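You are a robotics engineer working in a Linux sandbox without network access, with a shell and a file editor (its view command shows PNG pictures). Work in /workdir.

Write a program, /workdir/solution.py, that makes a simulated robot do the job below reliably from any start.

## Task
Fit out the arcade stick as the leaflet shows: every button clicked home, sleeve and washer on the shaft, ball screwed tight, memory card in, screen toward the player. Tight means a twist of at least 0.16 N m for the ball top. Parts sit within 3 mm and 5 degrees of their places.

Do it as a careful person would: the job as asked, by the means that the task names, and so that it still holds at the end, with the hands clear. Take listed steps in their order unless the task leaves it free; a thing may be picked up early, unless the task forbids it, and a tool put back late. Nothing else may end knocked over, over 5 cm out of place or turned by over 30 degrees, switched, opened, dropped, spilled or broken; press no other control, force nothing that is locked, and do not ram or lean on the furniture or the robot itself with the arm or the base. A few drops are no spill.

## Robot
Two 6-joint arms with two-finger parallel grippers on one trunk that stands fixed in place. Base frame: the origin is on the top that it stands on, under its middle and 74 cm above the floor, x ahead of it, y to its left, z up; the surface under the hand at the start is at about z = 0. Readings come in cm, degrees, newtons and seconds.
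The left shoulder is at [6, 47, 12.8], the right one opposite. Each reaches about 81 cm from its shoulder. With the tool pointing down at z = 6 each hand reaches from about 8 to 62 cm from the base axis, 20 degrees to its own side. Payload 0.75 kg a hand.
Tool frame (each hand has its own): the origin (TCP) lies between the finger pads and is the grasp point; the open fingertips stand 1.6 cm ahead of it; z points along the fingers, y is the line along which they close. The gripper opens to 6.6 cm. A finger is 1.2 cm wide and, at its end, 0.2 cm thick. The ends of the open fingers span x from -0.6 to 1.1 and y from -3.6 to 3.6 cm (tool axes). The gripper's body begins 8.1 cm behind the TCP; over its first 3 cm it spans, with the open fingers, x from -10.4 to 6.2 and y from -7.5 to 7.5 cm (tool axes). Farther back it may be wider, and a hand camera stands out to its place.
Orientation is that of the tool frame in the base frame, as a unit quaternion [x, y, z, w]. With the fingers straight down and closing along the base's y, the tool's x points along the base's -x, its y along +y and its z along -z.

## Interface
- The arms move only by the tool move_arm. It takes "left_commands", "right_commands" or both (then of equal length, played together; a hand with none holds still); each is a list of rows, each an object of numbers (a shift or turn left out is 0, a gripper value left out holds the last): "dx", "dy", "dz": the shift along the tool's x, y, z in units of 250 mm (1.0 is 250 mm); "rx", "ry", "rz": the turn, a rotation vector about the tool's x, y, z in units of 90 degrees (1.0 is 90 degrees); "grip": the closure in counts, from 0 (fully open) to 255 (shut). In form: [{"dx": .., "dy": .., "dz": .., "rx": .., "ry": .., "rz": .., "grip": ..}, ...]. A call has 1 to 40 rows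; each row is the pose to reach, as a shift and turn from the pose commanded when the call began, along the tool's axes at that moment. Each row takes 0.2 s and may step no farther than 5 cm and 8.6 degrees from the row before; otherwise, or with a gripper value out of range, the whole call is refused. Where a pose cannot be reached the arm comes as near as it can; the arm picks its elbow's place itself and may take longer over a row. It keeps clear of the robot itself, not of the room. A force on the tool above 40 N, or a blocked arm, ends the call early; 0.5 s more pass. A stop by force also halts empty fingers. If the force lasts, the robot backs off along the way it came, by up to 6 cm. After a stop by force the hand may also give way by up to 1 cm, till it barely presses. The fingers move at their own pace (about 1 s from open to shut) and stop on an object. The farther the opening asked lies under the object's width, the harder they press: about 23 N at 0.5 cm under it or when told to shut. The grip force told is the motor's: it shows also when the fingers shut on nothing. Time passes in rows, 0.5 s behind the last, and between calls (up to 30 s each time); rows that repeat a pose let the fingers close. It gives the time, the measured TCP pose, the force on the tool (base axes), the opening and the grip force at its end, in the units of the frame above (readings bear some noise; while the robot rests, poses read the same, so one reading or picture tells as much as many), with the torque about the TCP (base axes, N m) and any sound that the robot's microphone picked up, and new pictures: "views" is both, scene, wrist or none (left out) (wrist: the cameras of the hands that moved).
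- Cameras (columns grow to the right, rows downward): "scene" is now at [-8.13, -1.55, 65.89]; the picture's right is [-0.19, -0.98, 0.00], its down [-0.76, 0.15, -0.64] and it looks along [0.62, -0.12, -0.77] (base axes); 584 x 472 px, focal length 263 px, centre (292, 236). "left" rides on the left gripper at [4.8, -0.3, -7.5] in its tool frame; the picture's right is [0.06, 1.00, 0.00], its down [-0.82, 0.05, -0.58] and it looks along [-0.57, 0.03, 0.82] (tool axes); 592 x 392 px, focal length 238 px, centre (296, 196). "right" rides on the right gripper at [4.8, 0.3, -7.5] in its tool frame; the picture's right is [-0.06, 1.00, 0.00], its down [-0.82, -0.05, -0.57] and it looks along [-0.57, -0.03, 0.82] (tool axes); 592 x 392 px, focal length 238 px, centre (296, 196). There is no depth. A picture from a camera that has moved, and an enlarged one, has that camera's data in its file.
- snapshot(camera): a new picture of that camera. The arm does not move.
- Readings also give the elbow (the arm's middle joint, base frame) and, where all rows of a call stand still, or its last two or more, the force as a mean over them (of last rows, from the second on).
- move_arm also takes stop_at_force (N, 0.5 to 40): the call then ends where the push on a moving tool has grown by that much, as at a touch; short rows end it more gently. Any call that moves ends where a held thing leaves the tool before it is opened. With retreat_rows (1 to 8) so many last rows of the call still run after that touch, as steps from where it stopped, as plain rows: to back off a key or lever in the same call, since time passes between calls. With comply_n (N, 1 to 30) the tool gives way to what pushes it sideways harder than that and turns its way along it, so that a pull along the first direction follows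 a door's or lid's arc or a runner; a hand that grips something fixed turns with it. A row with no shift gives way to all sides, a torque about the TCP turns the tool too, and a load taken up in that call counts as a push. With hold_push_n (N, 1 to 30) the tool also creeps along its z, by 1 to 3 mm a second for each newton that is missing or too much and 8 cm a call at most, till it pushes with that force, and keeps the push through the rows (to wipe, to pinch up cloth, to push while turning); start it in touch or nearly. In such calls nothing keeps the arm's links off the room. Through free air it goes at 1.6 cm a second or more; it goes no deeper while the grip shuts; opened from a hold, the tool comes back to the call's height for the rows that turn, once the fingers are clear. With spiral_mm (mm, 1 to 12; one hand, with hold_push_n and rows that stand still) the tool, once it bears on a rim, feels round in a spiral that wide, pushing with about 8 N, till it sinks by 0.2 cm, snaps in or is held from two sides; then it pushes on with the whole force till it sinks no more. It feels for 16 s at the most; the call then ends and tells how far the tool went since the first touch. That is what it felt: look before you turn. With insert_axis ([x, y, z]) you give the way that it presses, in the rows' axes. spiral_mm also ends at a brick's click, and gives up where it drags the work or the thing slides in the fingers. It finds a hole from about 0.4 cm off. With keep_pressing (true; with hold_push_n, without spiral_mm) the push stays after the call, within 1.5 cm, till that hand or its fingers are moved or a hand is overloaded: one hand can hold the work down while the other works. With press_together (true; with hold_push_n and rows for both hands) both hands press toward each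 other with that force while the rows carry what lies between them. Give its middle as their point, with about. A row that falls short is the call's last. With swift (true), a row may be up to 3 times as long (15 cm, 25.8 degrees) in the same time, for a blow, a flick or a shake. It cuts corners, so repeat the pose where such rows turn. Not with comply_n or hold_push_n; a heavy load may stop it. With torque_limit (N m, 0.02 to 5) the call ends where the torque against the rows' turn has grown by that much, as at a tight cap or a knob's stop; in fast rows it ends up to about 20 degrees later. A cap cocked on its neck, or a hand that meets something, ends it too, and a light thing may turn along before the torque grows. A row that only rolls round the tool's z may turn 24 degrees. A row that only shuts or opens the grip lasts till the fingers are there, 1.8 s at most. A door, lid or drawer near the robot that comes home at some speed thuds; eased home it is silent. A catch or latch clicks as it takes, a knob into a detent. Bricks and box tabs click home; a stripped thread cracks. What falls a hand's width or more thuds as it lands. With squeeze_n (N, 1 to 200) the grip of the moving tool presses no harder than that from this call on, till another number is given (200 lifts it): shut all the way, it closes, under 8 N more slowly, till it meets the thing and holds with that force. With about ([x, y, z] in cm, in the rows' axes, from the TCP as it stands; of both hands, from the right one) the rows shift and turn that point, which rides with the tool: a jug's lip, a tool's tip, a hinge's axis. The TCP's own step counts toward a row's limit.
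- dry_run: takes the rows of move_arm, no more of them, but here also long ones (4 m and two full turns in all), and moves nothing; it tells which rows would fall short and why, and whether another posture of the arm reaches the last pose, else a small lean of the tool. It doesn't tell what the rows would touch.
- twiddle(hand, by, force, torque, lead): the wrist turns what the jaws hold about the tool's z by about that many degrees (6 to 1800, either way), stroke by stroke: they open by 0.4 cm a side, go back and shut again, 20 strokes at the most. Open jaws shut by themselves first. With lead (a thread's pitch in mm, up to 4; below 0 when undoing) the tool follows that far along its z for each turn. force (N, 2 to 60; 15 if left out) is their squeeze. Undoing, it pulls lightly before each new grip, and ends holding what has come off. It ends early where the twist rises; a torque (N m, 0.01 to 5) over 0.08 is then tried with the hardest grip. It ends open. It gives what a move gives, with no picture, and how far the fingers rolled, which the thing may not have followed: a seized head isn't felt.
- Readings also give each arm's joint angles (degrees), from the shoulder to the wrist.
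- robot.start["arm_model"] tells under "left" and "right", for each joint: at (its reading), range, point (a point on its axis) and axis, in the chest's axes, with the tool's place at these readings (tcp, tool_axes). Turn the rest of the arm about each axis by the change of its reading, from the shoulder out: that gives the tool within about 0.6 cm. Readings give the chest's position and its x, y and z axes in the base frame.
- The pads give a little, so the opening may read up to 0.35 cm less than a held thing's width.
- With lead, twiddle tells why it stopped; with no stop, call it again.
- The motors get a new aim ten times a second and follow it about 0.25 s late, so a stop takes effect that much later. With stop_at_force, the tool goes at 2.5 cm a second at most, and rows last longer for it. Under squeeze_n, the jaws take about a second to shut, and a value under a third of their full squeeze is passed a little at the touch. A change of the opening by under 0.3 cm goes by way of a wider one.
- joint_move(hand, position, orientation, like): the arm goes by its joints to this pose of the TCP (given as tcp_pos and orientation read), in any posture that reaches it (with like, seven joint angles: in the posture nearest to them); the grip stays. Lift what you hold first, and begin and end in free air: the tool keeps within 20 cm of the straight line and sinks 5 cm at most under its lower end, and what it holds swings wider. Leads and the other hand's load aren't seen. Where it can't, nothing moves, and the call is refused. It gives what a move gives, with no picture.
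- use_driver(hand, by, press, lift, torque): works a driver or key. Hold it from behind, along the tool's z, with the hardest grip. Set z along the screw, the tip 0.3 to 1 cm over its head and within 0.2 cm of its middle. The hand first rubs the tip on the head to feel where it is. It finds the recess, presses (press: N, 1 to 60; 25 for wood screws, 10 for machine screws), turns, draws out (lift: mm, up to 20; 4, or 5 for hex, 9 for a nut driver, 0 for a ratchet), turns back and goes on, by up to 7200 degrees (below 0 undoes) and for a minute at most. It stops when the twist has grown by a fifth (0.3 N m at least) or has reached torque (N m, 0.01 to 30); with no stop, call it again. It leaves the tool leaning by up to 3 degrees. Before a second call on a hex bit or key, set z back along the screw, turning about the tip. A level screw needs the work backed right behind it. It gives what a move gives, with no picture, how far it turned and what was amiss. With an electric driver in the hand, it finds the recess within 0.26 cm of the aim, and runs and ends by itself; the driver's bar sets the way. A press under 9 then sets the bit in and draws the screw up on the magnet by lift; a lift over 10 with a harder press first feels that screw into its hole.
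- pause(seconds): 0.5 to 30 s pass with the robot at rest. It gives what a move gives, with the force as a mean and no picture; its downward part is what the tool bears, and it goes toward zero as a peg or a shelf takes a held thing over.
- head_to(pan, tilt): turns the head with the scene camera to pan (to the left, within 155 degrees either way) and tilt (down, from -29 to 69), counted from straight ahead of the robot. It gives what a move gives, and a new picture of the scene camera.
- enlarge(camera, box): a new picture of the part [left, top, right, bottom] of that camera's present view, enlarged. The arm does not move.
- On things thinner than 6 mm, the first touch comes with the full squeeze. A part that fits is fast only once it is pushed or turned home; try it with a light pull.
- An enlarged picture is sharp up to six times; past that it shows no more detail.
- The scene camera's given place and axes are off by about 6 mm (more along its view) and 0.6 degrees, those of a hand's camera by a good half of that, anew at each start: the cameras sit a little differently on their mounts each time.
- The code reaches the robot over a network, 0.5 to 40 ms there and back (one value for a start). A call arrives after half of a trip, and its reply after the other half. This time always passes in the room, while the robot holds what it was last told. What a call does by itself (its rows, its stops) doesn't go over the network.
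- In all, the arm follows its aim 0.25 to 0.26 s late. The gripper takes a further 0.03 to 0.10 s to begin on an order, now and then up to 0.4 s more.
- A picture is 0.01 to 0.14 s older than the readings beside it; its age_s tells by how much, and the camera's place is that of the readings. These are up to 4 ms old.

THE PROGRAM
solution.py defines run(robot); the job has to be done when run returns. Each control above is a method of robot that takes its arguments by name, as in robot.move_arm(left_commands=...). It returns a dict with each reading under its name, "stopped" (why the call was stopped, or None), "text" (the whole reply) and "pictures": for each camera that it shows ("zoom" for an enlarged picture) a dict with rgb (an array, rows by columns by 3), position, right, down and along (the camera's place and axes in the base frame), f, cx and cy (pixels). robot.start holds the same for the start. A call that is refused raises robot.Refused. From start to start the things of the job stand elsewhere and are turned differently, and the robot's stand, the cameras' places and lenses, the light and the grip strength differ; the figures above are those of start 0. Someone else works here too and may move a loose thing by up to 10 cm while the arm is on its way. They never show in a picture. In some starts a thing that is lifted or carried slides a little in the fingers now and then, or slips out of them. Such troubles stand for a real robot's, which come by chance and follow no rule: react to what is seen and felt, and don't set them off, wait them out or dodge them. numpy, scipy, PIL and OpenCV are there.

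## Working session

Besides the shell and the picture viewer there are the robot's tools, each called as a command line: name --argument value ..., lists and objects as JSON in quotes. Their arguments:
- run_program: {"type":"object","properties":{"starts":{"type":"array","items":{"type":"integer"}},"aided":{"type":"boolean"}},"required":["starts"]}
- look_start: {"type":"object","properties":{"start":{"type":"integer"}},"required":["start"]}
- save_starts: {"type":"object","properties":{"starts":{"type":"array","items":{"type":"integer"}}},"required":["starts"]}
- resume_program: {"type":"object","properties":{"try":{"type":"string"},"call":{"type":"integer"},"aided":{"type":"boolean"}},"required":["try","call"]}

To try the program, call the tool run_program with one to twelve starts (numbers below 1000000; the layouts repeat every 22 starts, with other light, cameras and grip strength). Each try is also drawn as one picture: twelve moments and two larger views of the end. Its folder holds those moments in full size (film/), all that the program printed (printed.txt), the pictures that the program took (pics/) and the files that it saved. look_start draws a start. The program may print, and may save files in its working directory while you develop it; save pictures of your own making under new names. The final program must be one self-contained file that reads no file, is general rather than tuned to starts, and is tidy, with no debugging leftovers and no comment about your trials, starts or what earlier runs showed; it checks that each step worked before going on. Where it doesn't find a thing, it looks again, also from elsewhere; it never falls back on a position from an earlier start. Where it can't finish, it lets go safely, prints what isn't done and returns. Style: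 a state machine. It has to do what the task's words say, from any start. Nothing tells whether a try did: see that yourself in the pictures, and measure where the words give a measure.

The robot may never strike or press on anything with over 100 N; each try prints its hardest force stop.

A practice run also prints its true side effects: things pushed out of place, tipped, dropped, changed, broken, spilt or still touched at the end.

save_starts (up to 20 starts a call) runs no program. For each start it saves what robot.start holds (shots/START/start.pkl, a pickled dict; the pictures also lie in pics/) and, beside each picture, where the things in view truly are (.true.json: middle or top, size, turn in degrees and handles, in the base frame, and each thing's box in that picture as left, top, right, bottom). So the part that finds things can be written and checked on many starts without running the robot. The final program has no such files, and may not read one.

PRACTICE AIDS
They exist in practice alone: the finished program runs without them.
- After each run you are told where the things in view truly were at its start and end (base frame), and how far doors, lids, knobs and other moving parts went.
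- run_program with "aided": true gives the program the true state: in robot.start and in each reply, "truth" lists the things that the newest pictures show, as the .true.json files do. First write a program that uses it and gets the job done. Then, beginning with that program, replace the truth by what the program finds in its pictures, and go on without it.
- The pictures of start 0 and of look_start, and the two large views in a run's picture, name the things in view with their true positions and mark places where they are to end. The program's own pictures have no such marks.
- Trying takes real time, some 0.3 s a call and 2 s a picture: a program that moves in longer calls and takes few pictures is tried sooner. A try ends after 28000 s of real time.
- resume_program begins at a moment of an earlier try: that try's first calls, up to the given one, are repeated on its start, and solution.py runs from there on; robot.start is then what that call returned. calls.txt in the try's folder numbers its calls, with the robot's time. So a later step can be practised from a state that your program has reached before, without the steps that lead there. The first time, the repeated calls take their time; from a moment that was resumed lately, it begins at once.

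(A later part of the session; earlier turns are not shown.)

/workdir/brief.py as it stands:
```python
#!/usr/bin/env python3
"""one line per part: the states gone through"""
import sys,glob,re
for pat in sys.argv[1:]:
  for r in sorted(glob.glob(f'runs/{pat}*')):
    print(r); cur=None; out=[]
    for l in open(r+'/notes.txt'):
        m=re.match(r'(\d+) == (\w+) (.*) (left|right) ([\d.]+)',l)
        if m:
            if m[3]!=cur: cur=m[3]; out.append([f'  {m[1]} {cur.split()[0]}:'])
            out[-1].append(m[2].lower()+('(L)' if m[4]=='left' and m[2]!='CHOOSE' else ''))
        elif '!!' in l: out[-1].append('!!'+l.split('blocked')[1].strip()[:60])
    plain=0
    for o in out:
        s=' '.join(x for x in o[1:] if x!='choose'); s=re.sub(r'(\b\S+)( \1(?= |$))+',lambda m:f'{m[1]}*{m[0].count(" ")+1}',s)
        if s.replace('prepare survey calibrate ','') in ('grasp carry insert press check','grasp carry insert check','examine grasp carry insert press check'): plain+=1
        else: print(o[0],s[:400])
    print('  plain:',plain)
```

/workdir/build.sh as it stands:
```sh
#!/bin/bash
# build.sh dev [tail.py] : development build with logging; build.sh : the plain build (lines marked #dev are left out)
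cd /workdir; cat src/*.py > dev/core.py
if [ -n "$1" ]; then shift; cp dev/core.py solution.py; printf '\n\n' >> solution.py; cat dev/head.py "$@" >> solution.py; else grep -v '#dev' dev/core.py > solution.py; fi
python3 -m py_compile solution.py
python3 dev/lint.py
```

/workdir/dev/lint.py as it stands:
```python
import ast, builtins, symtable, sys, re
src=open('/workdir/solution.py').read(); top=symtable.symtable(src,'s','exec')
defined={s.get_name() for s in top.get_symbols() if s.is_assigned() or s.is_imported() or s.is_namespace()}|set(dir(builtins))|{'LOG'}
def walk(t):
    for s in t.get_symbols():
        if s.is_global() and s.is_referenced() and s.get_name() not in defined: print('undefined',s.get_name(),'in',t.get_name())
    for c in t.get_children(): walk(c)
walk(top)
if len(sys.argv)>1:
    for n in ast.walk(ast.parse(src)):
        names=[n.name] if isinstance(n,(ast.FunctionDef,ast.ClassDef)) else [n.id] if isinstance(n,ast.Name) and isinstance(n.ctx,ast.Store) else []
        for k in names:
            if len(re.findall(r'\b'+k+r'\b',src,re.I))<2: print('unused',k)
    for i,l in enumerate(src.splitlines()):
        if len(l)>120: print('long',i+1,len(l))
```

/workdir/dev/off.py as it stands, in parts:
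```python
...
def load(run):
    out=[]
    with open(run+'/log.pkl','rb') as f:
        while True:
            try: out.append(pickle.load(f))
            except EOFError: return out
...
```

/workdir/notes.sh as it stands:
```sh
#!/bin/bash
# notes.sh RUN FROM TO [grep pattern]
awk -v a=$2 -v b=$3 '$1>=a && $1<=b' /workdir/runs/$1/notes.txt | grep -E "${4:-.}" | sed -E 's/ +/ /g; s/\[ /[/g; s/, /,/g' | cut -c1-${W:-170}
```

run_program --starts '[133,134,135,136,137,138,140,142,154,161,163,77]'

```text
start 133: the program ran to its end; ended at 774 s after 555 calls; force stops 0; side effects: none; picture: runs/059_start133/film.png
truly, at the start (base frame, cm): arcade stick case middle [29.2, -13.5, 4.5], turned -89.0 degrees; shaft sleeve middle [22.8, 15.9, 1.3], turned -179.0 degrees; dust washer middle [25.4, 4.8, 1.9], turned -90.0 degrees; memory card middle [43.6, -5.8, 3.3], turned 135.0 degrees; large red button middle [44.8, -15.6, 1.5], turned -73.0 degrees; large yellow button middle [15.3, -30.3, 1.5], turned 115.0 degrees; large green button middle [35.8, -46.3, 1.5], turned 92.0 degrees; large blue button middle [16.2, -2.1, 1.5], turned -87.0 degrees; large white button middle [42.2, -27.9, 1.5], turned -176.0 degrees; large purple button middle [16.3, -16.6, 1.5], turned 75.0 degrees; small orange button middle [39.5, -34.1, 1.5], turned 125.0 degrees; small pink button middle [2.0, -33.5, 1.5], turned 80.0 degrees; ball top middle [42.8, 0.7, 1.6], turned -175.0 degrees; leaflet middle [59.1, 53.0, 13.3], turned -90.0 degrees; red scrap tray middle [36.3, 34.0, 1.3], turned -90.0 degrees; new fan middle [23.3, 35.5, 2.8], turned -90.0 degrees
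truly, at the end (base frame, cm): arcade stick case middle [29.1, -13.6, 4.5], turned -89.0 degrees; shaft sleeve middle [27.7, -4.8, 6.6], turned 173.0 degrees; dust washer middle [27.6, -4.9, 5.4], turned -149.0 degrees; memory card middle [35.3, -11.2, 5.0], turned -89.0 degrees; large red button middle [24.5, -14.5, 4.6], turned -76.0 degrees; large yellow button middle [25.9, -18.3, 4.6], turned 102.0 degrees; large green button middle [26.0, -22.1, 4.6], turned 138.0 degrees; large blue button middle [28.6, -15.1, 4.6], turned -31.0 degrees; large white button middle [30.0, -18.9, 4.6], turned -128.0 degrees; large purple button middle [30.0, -22.7, 4.6], turned 103.0 degrees; small orange button middle [35.5, -20.2, 4.6], turned 148.0 degrees; small pink button middle [35.6, -24.0, 4.6], turned 13.0 degrees; ball top middle [27.7, -4.8, 9.7], turned -37.0 degrees; new fan middle [23.3, 35.5, 2.8], turned -90.0 degrees; red scrap tray middle [36.3, 34.0, 1.3], turned -90.0 degrees; fan holder middle [23.3, 35.5, 0.9], turned -90.0 degrees
The arcade stick is fitted out.

start 134: the program ran to its end; ended at 775 s after 575 calls; force stops 0; side effects: none; picture: runs/059_start134/film.png
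truly, at the start (base frame, cm): arcade stick case middle [35.6, -19.1, 4.5], turned -94.0 degrees; shaft sleeve middle [33.1, 12.3, 1.3], turned -136.0 degrees; dust washer middle [33.2, 0.6, 1.9], turned -84.0 degrees; memory card middle [46.1, 1.9, 3.3], turned -125.0 degrees; large red button middle [20.1, -49.0, 1.5], turned 37.0 degrees; large yellow button middle [55.7, -43.7, 1.5], turned 157.0 degrees; large green button middle [48.8, -22.4, 1.5], turned 3.0 degrees; large blue button middle [12.7, -18.2, 1.5], turned 138.0 degrees; large white button middle [31.8, -55.5, 1.5], turned -152.0 degrees; large purple button middle [38.9, -41.8, 1.5], turned 137.0 degrees; small orange button middle [37.7, -51.1, 1.5], turned 172.0 degrees; small pink button middle [21.9, -37.4, 1.5], turned 24.0 degrees; ball top middle [20.5, -1.2, 1.6], turned -109.0 degrees; peg holder middle [33.2, 0.6, 1.2], turned -84.0 degrees; new fan middle [28.3, 30.5, 2.8], turned -90.0 degrees; fan holder middle [28.3, 30.5, 0.9], turned -90.0 degrees
truly, at the end (base frame, cm): arcade stick case middle [35.4, -19.1, 4.5], turned -94.0 degrees; shaft sleeve middle [34.8, -10.2, 6.6], turned 150.0 degrees; dust washer middle [34.8, -10.3, 5.4], turned -136.0 degrees; memory card middle [41.8, -17.3, 5.0], turned -93.0 degrees; large red button middle [30.8, -19.6, 4.6], turned 96.0 degrees; large yellow button middle [31.9, -23.5, 4.6], turned -81.0 degrees; large green button middle [31.6, -27.3, 4.6], turned -142.0 degrees; large blue button middle [34.8, -20.6, 4.6], turned 112.0 degrees; large white button middle [35.8, -24.5, 4.6], turned -23.0 degrees; large purple button middle [35.6, -28.3, 4.6], turned 163.0 degrees; small orange button middle [41.2, -26.3, 4.6], turned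 -127.0 degrees; small pink button middle [40.9, -30.1, 4.6], turned 43.0 degrees; ball top middle [34.8, -10.3, 9.7], turned -23.0 degrees; new fan middle [28.3, 30.5, 2.8], turned -90.0 degrees; fan holder middle [28.3, 30.5, 0.9], turned -90.0 degrees; red scrap tray middle [41.3, 29.0, 1.3], turned -90.0 degrees
The arcade stick is fitted out.

start 135: the program ran to its end; ended at 855 s after 625 calls; force stops 0; side effects: none; picture: runs/059_start135/film.png
truly, at the start (base frame, cm): arcade stick case middle [27.4, -16.9, 4.5], turned -93.0 degrees; shaft sleeve middle [31.9, 3.3, 1.3], turned -131.0 degrees; dust washer middle [15.2, 7.1, 1.9], turned -93.0 degrees; memory card middle [43.2, 16.2, 3.3], turned -34.0 degrees; large red button middle [50.7, -38.3, 1.5], turned 165.0 degrees; large yellow button middle [42.5, -22.8, 1.5], turned 5.0 degrees; large green button middle [20.3, -42.3, 1.5], turned 80.0 degrees; large blue button middle [26.5, -35.3, 1.5], turned 112.0 degrees; large white button middle [43.2, -47.9, 1.5], turned 18.0 degrees; large purple button middle [34.4, -40.8, 1.5], turned 163.0 degrees; small orange button middle [11.2, -17.5, 1.5], turned 4.0 degrees; small pink button middle [40.9, -33.1, 1.5], turned -64.0 degrees; ball top middle [42.2, 4.4, 1.6], turned 15.0 degrees; leaflet middle [59.1, 53.0, 13.3], turned -90.0 degrees; red scrap tray middle [36.3, 34.0, 1.3], turned -90.0 degrees; new fan middle [23.3, 35.5, 2.8], turned -90.0 degrees
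truly, at the end (base frame, cm): arcade stick case middle [27.3, -17.0, 4.5], turned -93.0 degrees; shaft sleeve middle [26.6, -8.1, 6.6], turned 179.0 degrees; dust washer middle [26.6, -8.1, 5.4], turned -160.0 degrees; memory card middle [33.6, -15.1, 5.0], turned -93.0 degrees; large red button middle [22.7, -17.6, 4.6], turned -45.0 degrees; large yellow button middle [23.8, -21.4, 4.6], turned 0.0 degrees; large green button middle [23.6, -25.2, 4.6], turned 103.0 degrees; large blue button middle [26.7, -18.5, 4.6], turned 105.0 degrees; large white button middle [27.8, -22.3, 4.6], turned 77.0 degrees; large purple button middle [27.6, -26.1, 4.6], turned -172.0 degrees; small orange button middle [33.2, -24.1, 4.6], turned -36.0 degrees; small pink button middle [33.0, -27.9, 4.6], turned -36.0 degrees; ball top middle [26.6, -8.1, 9.7], turned 121.0 degrees; new fan middle [23.3, 35.5, 2.8], turned -90.0 degrees; red scrap tray middle [36.3, 34.0, 1.3], turned -90.0 degrees; fan holder middle [23.3, 35.5, 0.9], turned -90.0 degrees
washer: INSERT was cut short (stopped in row 5 (right hand): the held thing left the tool; the commanded pose is now the measured one)
The arcade stick is fitted out.

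start 136: the program ran to its end; ended at 805 s after 579 calls; force stops 0; side effects: none; picture: runs/059_start136/film.png
truly, at the start (base frame, cm): arcade stick case middle [31.2, -12.2, 4.5], turned -87.0 degrees; shaft sleeve middle [49.4, -2.7, 1.3], turned 60.0 degrees; dust washer middle [30.4, 11.0, 1.9], turned -84.0 degrees; memory card middle [48.9, -16.0, 3.3], turned 4.0 degrees; large red button middle [25.3, -30.2, 1.5], turned 170.0 degrees; large yellow button middle [13.5, -32.1, 1.5], turned -110.0 degrees; large green button middle [37.5, -48.4, 1.5], turned -56.0 degrees; large blue button middle [15.2, -14.3, 1.5], turned -97.0 degrees; large white button middle [48.4, -44.9, 1.5], turned 138.0 degrees; large purple button middle [45.0, -23.0, 1.5], turned 116.0 degrees; small orange button middle [32.3, -42.1, 1.5], turned 53.0 degrees; small pink button middle [42.8, -31.8, 1.5], turned 72.0 degrees; ball top middle [51.5, 12.8, 1.6], turned -164.0 degrees; peg holder middle [30.4, 11.0, 1.2], turned -84.0 degrees; processor fan middle [40.0, -63.5, 0.8], turned -90.0 degrees; memory module middle [25.0, -62.5, 2.4], turned 0.0 degrees
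truly, at the end (base frame, cm): arcade stick case middle [31.2, -12.2, 4.5], turned -87.0 degrees; shaft sleeve middle [29.5, -3.6, 6.6], turned 24.0 degrees; dust washer middle [29.5, -3.6, 5.4], turned -155.0 degrees; memory card middle [37.3, -9.7, 5.0], turned -87.0 degrees; large red button middle [26.7, -13.3, 4.6], turned 165.0 degrees; large yellow button middle [28.2, -17.0, 4.6], turned -121.0 degrees; large green button middle [28.4, -20.8, 4.6], turned -5.0 degrees; large blue button middle [30.7, -13.8, 4.6], turned -91.0 degrees; large white button middle [32.2, -17.5, 4.6], turned -167.0 degrees; large purple button middle [32.4, -21.3, 4.6], turned 141.0 degrees; small orange button middle [37.8, -18.7, 4.6], turned 82.0 degrees; small pink button middle [38.0, -22.5, 4.6], turned 82.0 degrees; ball top middle [29.5, -3.5, 9.7], turned -129.0 degrees; new fan middle [28.3, 35.5, 2.8], turned -90.0 degrees; fan holder middle [28.3, 35.5, 0.9], turned -90.0 degrees; memory module middle [25.0, -62.5, 2.4], turned 0.0 degrees
The arcade stick is fitted out.

start 137: the program ran to its end; ended at 807 s after 584 calls; force stops 0; side effects: none; picture: runs/059_start137/film.png
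truly, at the start (base frame, cm): arcade stick case middle [27.8, -13.4, 4.5], turned -89.0 degrees; shaft sleeve middle [8.6, -18.0, 1.3], turned -26.0 degrees; dust washer middle [23.4, 10.6, 1.9], turned -94.0 degrees; memory card middle [38.1, 9.7, 3.3], turned -110.0 degrees; large red button middle [13.1, -30.5, 1.5], turned 118.0 degrees; large yellow button middle [29.9, -32.2, 1.5], turned -99.0 degrees; large green button middle [25.8, -46.8, 1.5], turned -51.0 degrees; large blue button middle [53.7, -43.9, 1.5], turned -171.0 degrees; large white button middle [40.0, -36.1, 1.5], turned 150.0 degrees; large purple button middle [13.5, -10.9, 1.5], turned 54.0 degrees; small orange button middle [25.0, -38.8, 1.5], turned 1.0 degrees; small pink button middle [40.8, -17.1, 1.5], turned -130.0 degrees; ball top middle [11.2, 2.7, 1.6], turned -14.0 degrees; leaflet middle [59.1, 53.0, 13.3], turned -90.0 degrees; red scrap tray middle [36.3, 34.0, 1.3], turned -90.0 degrees; new fan middle [23.3, 35.5, 2.8], turned -90.0 degrees
truly, at the end (base frame, cm): arcade stick case middle [27.8, -13.3, 4.5], turned -89.0 degrees; shaft sleeve middle [26.4, -4.6, 6.6], turned -95.0 degrees; dust washer middle [26.4, -4.5, 5.4], turned -144.0 degrees; memory card middle [34.0, -11.0, 5.0], turned -89.0 degrees; large red button middle [23.2, -14.2, 4.6], turned 105.0 degrees; large yellow button middle [24.6, -18.0, 4.6], turned -121.0 degrees; large green button middle [24.7, -21.8, 4.6], turned 2.0 degrees; large blue button middle [27.2, -14.8, 4.6], turned -107.0 degrees; large white button middle [28.6, -18.6, 4.6], turned -179.0 degrees; large purple button middle [28.7, -22.4, 4.6], turned 1.0 degrees; small orange button middle [34.2, -20.0, 4.6], turned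 31.0 degrees; small pink button middle [34.3, -23.8, 4.6], turned -101.0 degrees; ball top middle [26.4, -4.6, 9.7], turned 106.0 degrees; new fan middle [23.3, 35.5, 2.8], turned -90.0 degrees; fan holder middle [23.3, 35.5, 0.9], turned -90.0 degrees; red scrap tray middle [36.3, 34.0, 1.3], turned -90.0 degrees
The arcade stick is fitted out.

start 138: the program ran to its end; ended at 772 s after 558 calls; force stops 0; side effects: none; picture: runs/059_start138/film.png
truly, at the start (base frame, cm): arcade stick case middle [31.9, -17.3, 4.5], turned -89.0 degrees; shaft sleeve middle [19.3, -18.5, 1.3], turned -38.0 degrees; dust washer middle [39.8, 1.6, 1.9], turned -86.0 degrees; memory card middle [44.9, -24.5, 3.3], turned 83.0 degrees; large red button middle [40.6, -39.2, 1.5], turned 123.0 degrees; large yellow button middle [46.3, -36.2, 1.5], turned -175.0 degrees; large green button middle [13.7, -25.6, 1.5], turned -136.0 degrees; large blue button middle [18.5, -48.3, 1.5], turned -72.0 degrees; large white button middle [42.9, -50.6, 1.5], turned 9.0 degrees; large purple button middle [52.1, -42.4, 1.5], turned 37.0 degrees; small orange button middle [22.9, -35.3, 1.5], turned -94.0 degrees; small pink button middle [34.3, -44.2, 1.5], turned -144.0 degrees; ball top middle [27.4, 10.1, 1.6], turned -127.0 degrees; new fan middle [28.3, 30.5, 2.8], turned -90.0 degrees; red scrap tray middle [41.3, 29.0, 1.3], turned -90.0 degrees; leaflet middle [64.2, 48.0, 13.3], turned -90.0 degrees
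truly, at the end (base frame, cm): arcade stick case middle [31.9, -17.3, 4.5], turned -89.0 degrees; shaft sleeve middle [30.6, -8.5, 6.6], turned -19.0 degrees; dust washer middle [30.5, -8.5, 5.4], turned -125.0 degrees; memory card middle [38.1, -15.0, 5.0], turned -89.0 degrees; large red button middle [27.3, -18.1, 4.6], turned 162.0 degrees; large yellow button middle [28.7, -21.9, 4.6], turned -147.0 degrees; large green button middle [28.7, -25.7, 4.6], turned 177.0 degrees; large blue button middle [31.3, -18.8, 4.6], turned -19.0 degrees; large white button middle [32.7, -22.6, 4.6], turned 68.0 degrees; large purple button middle [32.7, -26.4, 4.6], turned 170.0 degrees; small orange button middle [38.2, -24.0, 4.6], turned -102.0 degrees; small pink button middle [38.3, -27.8, 4.6], turned -114.0 degrees; ball top middle [30.6, -8.5, 9.7], turned -33.0 degrees; new fan middle [28.3, 30.5, 2.8], turned -90.0 degrees; fan holder middle [28.3, 30.5, 0.9], turned -90.0 degrees; memory module middle [25.0, -67.5, 2.4], turned 0.0 degrees
The arcade stick is fitted out.

start 140: the program ran to its end; ended at 766 s after 577 calls; force stops 0; side effects: none; picture: runs/059_start140/film.png
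truly, at the start (base frame, cm): arcade stick case middle [32.6, -14.6, 4.5], turned -83.0 degrees; shaft sleeve middle [47.3, 0.7, 1.3], turned 3.0 degrees; dust washer middle [34.1, 9.0, 1.9], turned -98.0 degrees; memory card middle [41.0, 21.3, 3.3], turned -116.0 degrees; large red button middle [31.9, -49.2, 1.5], turned 55.0 degrees; large yellow button middle [35.8, -36.4, 1.5], turned 127.0 degrees; large green button middle [47.9, -16.7, 1.5], turned 122.0 degrees; large blue button middle [15.6, -29.5, 1.5], turned -109.0 degrees; large white button middle [47.2, -48.1, 1.5], turned 105.0 degrees; large purple button middle [17.4, -17.3, 1.5], turned -133.0 degrees; small orange button middle [28.5, -41.8, 1.5], turned 179.0 degrees; small pink button middle [47.8, -33.0, 1.5], turned 152.0 degrees; ball top middle [49.4, -9.2, 1.6], turned -90.0 degrees; peg holder middle [34.1, 9.0, 1.2], turned -98.0 degrees; leaflet middle [62.8, -15.4, 13.3], turned -89.0 degrees; new fan middle [28.3, 35.5, 2.8], turned -90.0 degrees
truly, at the end (base frame, cm): arcade stick case middle [32.6, -14.6, 4.5], turned -83.0 degrees; shaft sleeve middle [30.2, -6.0, 6.6], turned -16.0 degrees; dust washer middle [30.2, -6.1, 5.4], turned -141.0 degrees; memory card middle [38.5, -11.6, 5.0], turned -83.0 degrees; large red button middle [28.1, -15.9, 4.6], turned 130.0 degrees; large yellow button middle [29.9, -19.6, 4.6], turned 147.0 degrees; large green button middle [30.4, -23.3, 4.6], turned 110.0 degrees; large blue button middle [32.2, -16.1, 4.6], turned -132.0 degrees; large white button middle [33.9, -19.7, 4.6], turned 153.0 degrees; large purple button middle [34.4, -23.5, 4.6], turned -164.0 degrees; small orange button middle [39.6, -20.5, 4.6], turned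 -140.0 degrees; small pink button middle [40.1, -24.3, 4.6], turned 153.0 degrees; ball top middle [30.3, -6.0, 9.7], turned -98.0 degrees; new fan middle [28.3, 35.5, 2.8], turned -90.0 degrees; fan holder middle [28.3, 35.5, 0.9], turned -90.0 degrees; memory module middle [25.0, -62.5, 2.4], turned 0.0 degrees
The arcade stick is fitted out.

start 142: the program ran to its end; ended at 734 s after 548 calls; force stops 0; side effects: none; picture: runs/059_start142/film.png
truly, at the start (base frame, cm): arcade stick case middle [23.6, -13.4, 4.5], turned -102.0 degrees; shaft sleeve middle [46.5, 3.3, 1.3], turned -149.0 degrees; dust washer middle [25.1, 10.5, 1.9], turned -105.0 degrees; memory card middle [42.5, 4.3, 3.3], turned -82.0 degrees; large red button middle [27.0, -37.9, 1.5], turned 146.0 degrees; large yellow button middle [42.7, -33.8, 1.5], turned 24.0 degrees; large green button middle [17.0, -34.7, 1.5], turned 65.0 degrees; large blue button middle [41.6, -41.1, 1.5], turned 78.0 degrees; large white button middle [51.4, -33.2, 1.5], turned 156.0 degrees; large purple button middle [24.5, -46.4, 1.5], turned -12.0 degrees; small orange button middle [35.8, -34.8, 1.5], turned -118.0 degrees; small pink button middle [40.8, -24.6, 1.5], turned 166.0 degrees; ball top middle [42.3, -6.8, 1.6], turned -48.0 degrees; leaflet middle [59.1, 53.0, 13.3], turned -90.0 degrees; red scrap tray middle [36.3, 34.0, 1.3], turned -90.0 degrees; new fan middle [23.3, 35.5, 2.8], turned -90.0 degrees
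truly, at the end (base frame, cm): arcade stick case middle [23.6, -13.5, 4.5], turned -102.0 degrees; shaft sleeve middle [24.3, -4.6, 6.6], turned -170.0 degrees; dust washer middle [24.3, -4.7, 5.4], turned -42.0 degrees; memory card middle [30.1, -12.7, 5.0], turned -102.0 degrees; large red button middle [18.9, -13.3, 4.6], turned 171.0 degrees; large yellow button middle [19.4, -17.2, 4.6], turned 44.0 degrees; large green button middle [18.6, -21.0, 4.6], turned 55.0 degrees; large blue button middle [22.7, -14.8, 4.6], turned 140.0 degrees; large white button middle [23.1, -18.8, 4.6], turned 132.0 degrees; large purple button middle [22.3, -22.5, 4.6], turned 50.0 degrees; small orange button middle [28.2, -21.4, 4.6], turned -92.0 degrees; small pink button middle [27.4, -25.1, 4.6], turned -172.0 degrees; ball top middle [24.3, -4.6, 9.7], turned 60.0 degrees; new fan middle [23.3, 35.5, 2.8], turned -90.0 degrees; red scrap tray middle [36.3, 34.0, 1.3], turned -90.0 degrees; fan holder middle [23.3, 35.5, 0.9], turned -90.0 degrees
The arcade stick is fitted out.

start 154: the program ran to its end; ended at 870 s after 592 calls; force stops 0; side effects: none; picture: runs/059_start154/film.png
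truly, at the start (base frame, cm): arcade stick case middle [26.3, -18.9, 4.5], turned 179.0 degrees; shaft sleeve middle [36.0, 13.1, 1.3], turned -81.0 degrees; dust washer middle [25.0, -3.1, 1.9], turned -89.0 degrees; memory card middle [33.3, 17.3, 3.3], turned 4.0 degrees; large red button middle [43.9, -41.3, 1.5], turned -6.0 degrees; large yellow button middle [48.3, -21.7, 1.5], turned 59.0 degrees; large green button middle [36.5, -37.3, 1.5], turned -29.0 degrees; large blue button middle [41.8, -3.7, 1.5], turned 20.0 degrees; large white button middle [47.4, -31.8, 1.5], turned -69.0 degrees; large purple button middle [16.5, -38.0, 1.5], turned -53.0 degrees; small orange button middle [37.5, 1.7, 1.5], turned 71.0 degrees; small pink button middle [47.1, -8.2, 1.5], turned -80.0 degrees; ball top middle [47.7, -1.9, 1.6], turned 18.0 degrees; new fan middle [28.3, 35.5, 2.8], turned -90.0 degrees; red scrap tray middle [41.3, 34.0, 1.3], turned -90.0 degrees; leaflet middle [64.2, 53.0, 13.3], turned -90.0 degrees
truly, at the end (base frame, cm): arcade stick case middle [26.4, -18.9, 4.5], turned 179.0 degrees; shaft sleeve middle [35.2, -17.9, 6.6], turned -98.0 degrees; dust washer middle [35.2, -17.8, 5.4], turned -60.0 degrees; memory card middle [28.5, -25.1, 5.0], turned 179.0 degrees; large red button middle [25.6, -14.3, 4.6], turned 11.0 degrees; large yellow button middle [21.8, -15.6, 4.6], turned 56.0 degrees; large green button middle [18.0, -15.5, 4.6], turned 13.0 degrees; large blue button middle [24.9, -18.3, 4.6], turned 36.0 degrees; large white button middle [21.1, -19.6, 4.6], turned -52.0 degrees; large purple button middle [17.3, -19.5, 4.6], turned -29.0 degrees; small orange button middle [19.5, -25.1, 4.6], turned 76.0 degrees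; small pink button middle [15.7, -25.0, 4.6], turned -52.0 degrees; ball top middle [35.2, -17.8, 9.7], turned 77.0 degrees; new fan middle [28.3, 35.5, 2.8], turned -90.0 degrees; fan holder middle [28.3, 35.5, 0.9], turned -90.0 degrees; memory module middle [25.0, -62.6, 2.4], turned 0.0 degrees
The arcade stick is fitted out.

start 161: the program ran to its end; ended at 792 s after 562 calls; force stops 0; side effects: none; picture: runs/059_start161/film.png
truly, at the start (base frame, cm): arcade stick case middle [27.9, -13.2, 4.5], turned -91.0 degrees; shaft sleeve middle [37.6, 7.7, 1.3], turned 62.0 degrees; dust washer middle [22.1, 10.2, 1.9], turned -95.0 degrees; memory card middle [5.6, -8.4, 3.3], turned -109.0 degrees; large red button middle [18.3, -37.8, 1.5], turned 8.0 degrees; large yellow button middle [30.6, -31.8, 1.5], turned 65.0 degrees; large green button middle [44.0, -32.6, 1.5], turned -87.0 degrees; large blue button middle [42.3, -26.1, 1.5], turned -7.0 degrees; large white button middle [44.2, -18.2, 1.5], turned 87.0 degrees; large purple button middle [38.3, -34.6, 1.5], turned -1.0 degrees; small orange button middle [44.3, -13.1, 1.5], turned 111.0 degrees; small pink button middle [27.7, -43.5, 1.5], turned 45.0 degrees; ball top middle [36.9, 13.8, 1.6], turned 12.0 degrees; leaflet middle [59.2, 53.0, 13.3], turned -90.0 degrees; red scrap tray middle [36.3, 34.0, 1.3], turned -90.0 degrees; new fan middle [23.3, 35.5, 2.8], turned -90.0 degrees
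truly, at the end (base frame, cm): arcade stick case middle [27.8, -12.8, 4.5], turned -91.0 degrees; shaft sleeve middle [26.6, -3.9, 6.6], turned 67.0 degrees; dust washer middle [26.7, -3.9, 5.4], turned 175.0 degrees; memory card middle [34.0, -10.6, 5.0], turned -91.0 degrees; large red button middle [23.1, -13.5, 4.6], turned 10.0 degrees; large yellow button middle [24.4, -17.3, 4.6], turned 25.0 degrees; large green button middle [24.4, -21.1, 4.6], turned -103.0 degrees; large blue button middle [27.1, -14.2, 4.6], turned 16.0 degrees; large white button middle [28.4, -18.1, 4.6], turned 88.0 degrees; large purple button middle [28.4, -21.9, 4.6], turned 26.0 degrees; small orange button middle [33.9, -19.6, 4.6], turned 101.0 degrees; small pink button middle [33.8, -23.4, 4.6], turned 79.0 degrees; ball top middle [26.7, -3.9, 9.7], turned 73.0 degrees; new fan middle [23.3, 35.5, 2.8], turned -90.0 degrees; red scrap tray middle [36.3, 34.0, 1.3], turned -90.0 degrees; fan holder middle [23.3, 35.5, 0.9], turned -90.0 degrees
The arcade stick is fitted out.

start 163: the program ran to its end; ended at 957 s after 647 calls; force stops 0; side effects: none; picture: runs/059_start163/film.png
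truly, at the start (base frame, cm): arcade stick case middle [29.1, -15.8, 4.5], turned -93.0 degrees; shaft sleeve middle [9.1, 7.5, 0.7], turned 73.0 degrees; dust washer middle [18.9, 5.4, 1.9], turned -85.0 degrees; memory card middle [17.2, 14.2, 3.3], turned 179.0 degrees; large red button middle [13.7, -10.7, 1.5], turned 45.0 degrees; large yellow button middle [41.4, -34.8, 1.5], turned -36.0 degrees; large green button middle [13.8, -35.9, 1.5], turned -69.0 degrees; large blue button middle [45.2, -24.4, 1.5], turned -9.0 degrees; large white button middle [10.5, -23.8, 1.5], turned -60.0 degrees; large purple button middle [43.6, -14.4, 1.5], turned -148.0 degrees; small orange button middle [27.6, -46.8, 1.5], turned 7.0 degrees; small pink button middle [39.1, 4.7, 1.5], turned 2.0 degrees; ball top middle [25.3, 0.1, 1.7], turned -17.0 degrees; leaflet middle [59.1, 53.0, 13.3], turned -90.0 degrees; red scrap tray middle [36.3, 34.0, 1.3], turned -90.0 degrees; new fan middle [23.3, 35.5, 2.8], turned -90.0 degrees
truly, at the end (base frame, cm): arcade stick case middle [28.9, -15.9, 4.5], turned -92.0 degrees; shaft sleeve middle [28.1, -7.0, 6.6], turned -25.0 degrees; dust washer middle [28.0, -7.1, 5.4], turned -136.0 degrees; memory card middle [35.2, -13.9, 5.0], turned -92.0 degrees; large red button middle [24.3, -16.5, 4.6], turned 40.0 degrees; large yellow button middle [25.4, -20.4, 4.6], turned -13.0 degrees; large green button middle [25.3, -24.2, 4.6], turned -66.0 degrees; large blue button middle [28.2, -17.4, 4.6], turned 1.0 degrees; large white button middle [29.4, -21.2, 4.6], turned -77.0 degrees; large purple button middle [29.3, -25.0, 4.6], turned -148.0 degrees; small orange button middle [34.8, -23.0, 4.6], turned 54.0 degrees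; small pink button middle [34.7, -26.8, 4.6], turned -15.0 degrees; ball top middle [28.0, -7.1, 9.7], turned 132.0 degrees; new fan middle [23.3, 35.5, 2.8], turned -90.0 degrees; fan holder middle [23.3, 35.5, 0.9], turned -90.0 degrees; red scrap tray middle [36.3, 34.0, 1.3], turned -90.0 degrees
The arcade stick is fitted out.

start 77: the program ran to its end; ended at 769 s after 569 calls; force stops 0; side effects: none; picture: runs/059_start77/film.png
truly, at the start (base frame, cm): arcade stick case middle [35.1, -19.6, 4.5], turned -84.0 degrees; shaft sleeve middle [17.8, 7.4, 1.3], turned 144.0 degrees; dust washer middle [32.6, 1.5, 1.9], turned -90.0 degrees; memory card middle [32.4, 11.0, 3.3], turned 167.0 degrees; large red button middle [20.2, -55.8, 1.5], turned 106.0 degrees; large yellow button middle [8.9, -27.1, 1.5], turned -148.0 degrees; large green button middle [20.3, -34.8, 1.5], turned 119.0 degrees; large blue button middle [50.5, -24.3, 1.5], turned 153.0 degrees; large white button middle [27.2, -40.2, 1.5], turned -152.0 degrees; large purple button middle [44.5, -48.5, 1.5], turned -86.0 degrees; small orange button middle [43.3, -39.0, 1.5], turned -59.0 degrees; small pink button middle [28.3, -49.4, 1.5], turned 23.0 degrees; ball top middle [20.5, 1.7, 1.6], turned -116.0 degrees; leaflet middle [64.2, 48.0, 13.3], turned -90.0 degrees; new fan middle [28.3, 30.5, 2.8], turned -90.0 degrees; red scrap tray middle [41.3, 29.0, 1.3], turned -90.0 degrees
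truly, at the end (base frame, cm): arcade stick case middle [35.1, -19.6, 4.5], turned -84.0 degrees; shaft sleeve middle [33.0, -11.1, 6.6], turned 89.0 degrees; dust washer middle [33.0, -11.1, 5.4], turned -142.0 degrees; memory card middle [41.1, -16.7, 5.0], turned -84.0 degrees; large red button middle [30.6, -20.9, 4.6], turned -135.0 degrees; large yellow button middle [32.4, -24.6, 4.6], turned 179.0 degrees; large green button middle [32.8, -28.3, 4.6], turned 124.0 degrees; large blue button middle [34.7, -21.2, 4.6], turned 159.0 degrees; large white button middle [36.4, -24.8, 4.6], turned -118.0 degrees; large purple button middle [36.8, -28.6, 4.6], turned -42.0 degrees; small orange button middle [42.0, -25.7, 4.6], turned -26.0 degrees; small pink button middle [42.5, -29.5, 4.6], turned 84.0 degrees; ball top middle [33.0, -11.0, 9.7], turned -5.0 degrees; new fan middle [28.3, 30.5, 2.8], turned -90.0 degrees; fan holder middle [28.3, 30.5, 0.9], turned -90.0 degrees; memory module middle [25.0, -67.5, 2.4], turned 0.0 degrees
red button: GRASP was cut short (out of reach)
The arcade stick is fitted out.
```

```bash
cd /workdir && ./brief.py 059 | grep "start\|!!\|survey\|recover\|search\|insert.*insert\|check\*\|press.*press\|press\*" | cut -c1-200 | paste -s | sed 's/runs.059_//g'; n=$(grep -m1 "!! blocked" runs/059_start77/notes.txt | cut -d' ' -f1); W=140 ./notes.sh 059_start77 $((n-6)) $((n)) 'choose|locate'; cat > /tmp/a.py <<E
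from off import *
for n,name,kw,r in load('runs/059_start77'):
    if 'out of reach' in r['text']: print(n,len(kw.get('right_commands',[])),[l[:400] for l in r['text'].splitlines() if 'reach' in l or 'right_joint' in l or 'right_tcp' in l])
E
./py /tmp/a.py; grep " calib " runs/059_start77/notes.txt | cut -c1-80; n=$(grep -m1 "!! blocked" runs/059_start135/notes.txt | cut -d' ' -f1); W=110 ./notes.sh 059_start135 $((n-12)) $((n+12)) | head -30
```

```text
start133	start134	start135	  402 washer: grasp carry insert !!stopped in row 5 (right hand): the held thing left the tool; recover check	start136	start137	start138	start140	  76 blue: grasp survey grasp carry insert press check	start142	  368 washer: grasp(L) carry(L) insert(L) carry(L) insert(L) check(L)	start154	start161	  360 washer: grasp(L) carry(L) insert(L) carry(L) insert(L) check(L)	start163	  380 washer: grasp carry insert carry insert check	start77	  184 red: grasp !!out of reach recover survey grasp carry insert press check
184 choose 3.5 right 3.4 [19.85 -55.87 3.07 -0. -0. ]
186 locate True 0.93 0.94 [19.54 -56. 0. -0. 0. ] []
188 locate False 0 0.97 [19.58 -55.96 0. -0. 0. ] []
189 5 ['right_tcp_pos: [20.12, -56.49, 4.55]', 'right_joint angles: [-33.8, -25.7, 0.0, 152.3, 0.0, 51.7, 44.8]', "right hand out of reach, approached as far as the arm can: row 2 (row 2: the arm would meet the robot's body; short by 0.6 cm and 0.0 degrees)"]
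13 calib right [-0.29  0.1   0.21  0.26  1.18  0.82 -0.12  0.08  0.01  0.02 -0.3
410 gripped [0.06 -0. 0.21 0.05 0.04] 3.61 3.8 hold [0.26 0.06 1.36 0.05 0.04]
412 held [0.18 -0.01 1.38 -0.19 -0.06] 0.94 3.61
412 == CARRY washer right 586.0
412 carry 0.2 [26.54 -7.85 7.67 -0.37 0.08] [62.34 21.23 90.25 -0.11 68.89 50.07]
414 held [0.15 -0.01 1.39 -0.08 0.53] 0.89 3.61
414 == INSERT washer right 590.5
417 held [0.18 -0. 1.36 -0.03 -0.24] 0.8 3.61
418 aimed [0.11 0.03 2.76 -0.11 -0.2 ]
419 lowered [0.01 0.08 2.58 -0.13 -0.08] [0.5 0.8 5.6] []
420 !! blocked stopped in row 5 (right hand): the held thing left the tool; the commanded pose is now the meas
420 == RECOVER washer right 599.2
423 == CHECK washer right 601.0
425 over_seat [-0.02 0.01 0.07 -0.18 0.08] 0.94 0.85
425 check 0.07477558279550234 []
425 == CHOOSE ball top right 602.0
425 == EXAMINE ball top right 602.0
427 locate True 0.77 0.86 [41.89 4.73 0. -0. -0. ] []
428 examined False 0 [0. 0. 1.] []
428 == CHOOSE ball top right 606.5
428 choose 7.6 right 1.9 [41.8 4.58 2.02 17.32 -10. ]
428 == GRASP ball top right 606.5
430 locate True 1.0 1.0 [41.82 4.75 0. -0. 0. ] []
432 locate False 0 0.81 [41.83 4.76 0. 0. -0. ] []
```

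```bash
cd /workdir && ./build.sh && python3 dev/lint.py x; cp solution.py /tmp/clean_v3.py; wc -l solution.py; grep -cE "note\(|#dev|truth|tru\(|open\(|pickle|Log\(|maybe_drop|checkpoint" solution.py; grep -n "print(" solution.py; md5sum solution.py
```

```text
1995 solution.py
0
1500:                print(f"{self.part.name}: no progress in {state.name}")
1506:                print(f"{self.part.name}: {state.name} was cut short ({trouble})")
1510:        print(f"Not done: {left}" if left else "The arcade stick is fitted out.")
1a95ce4ef04933b300d3be907cd07f4f  solution.py
```

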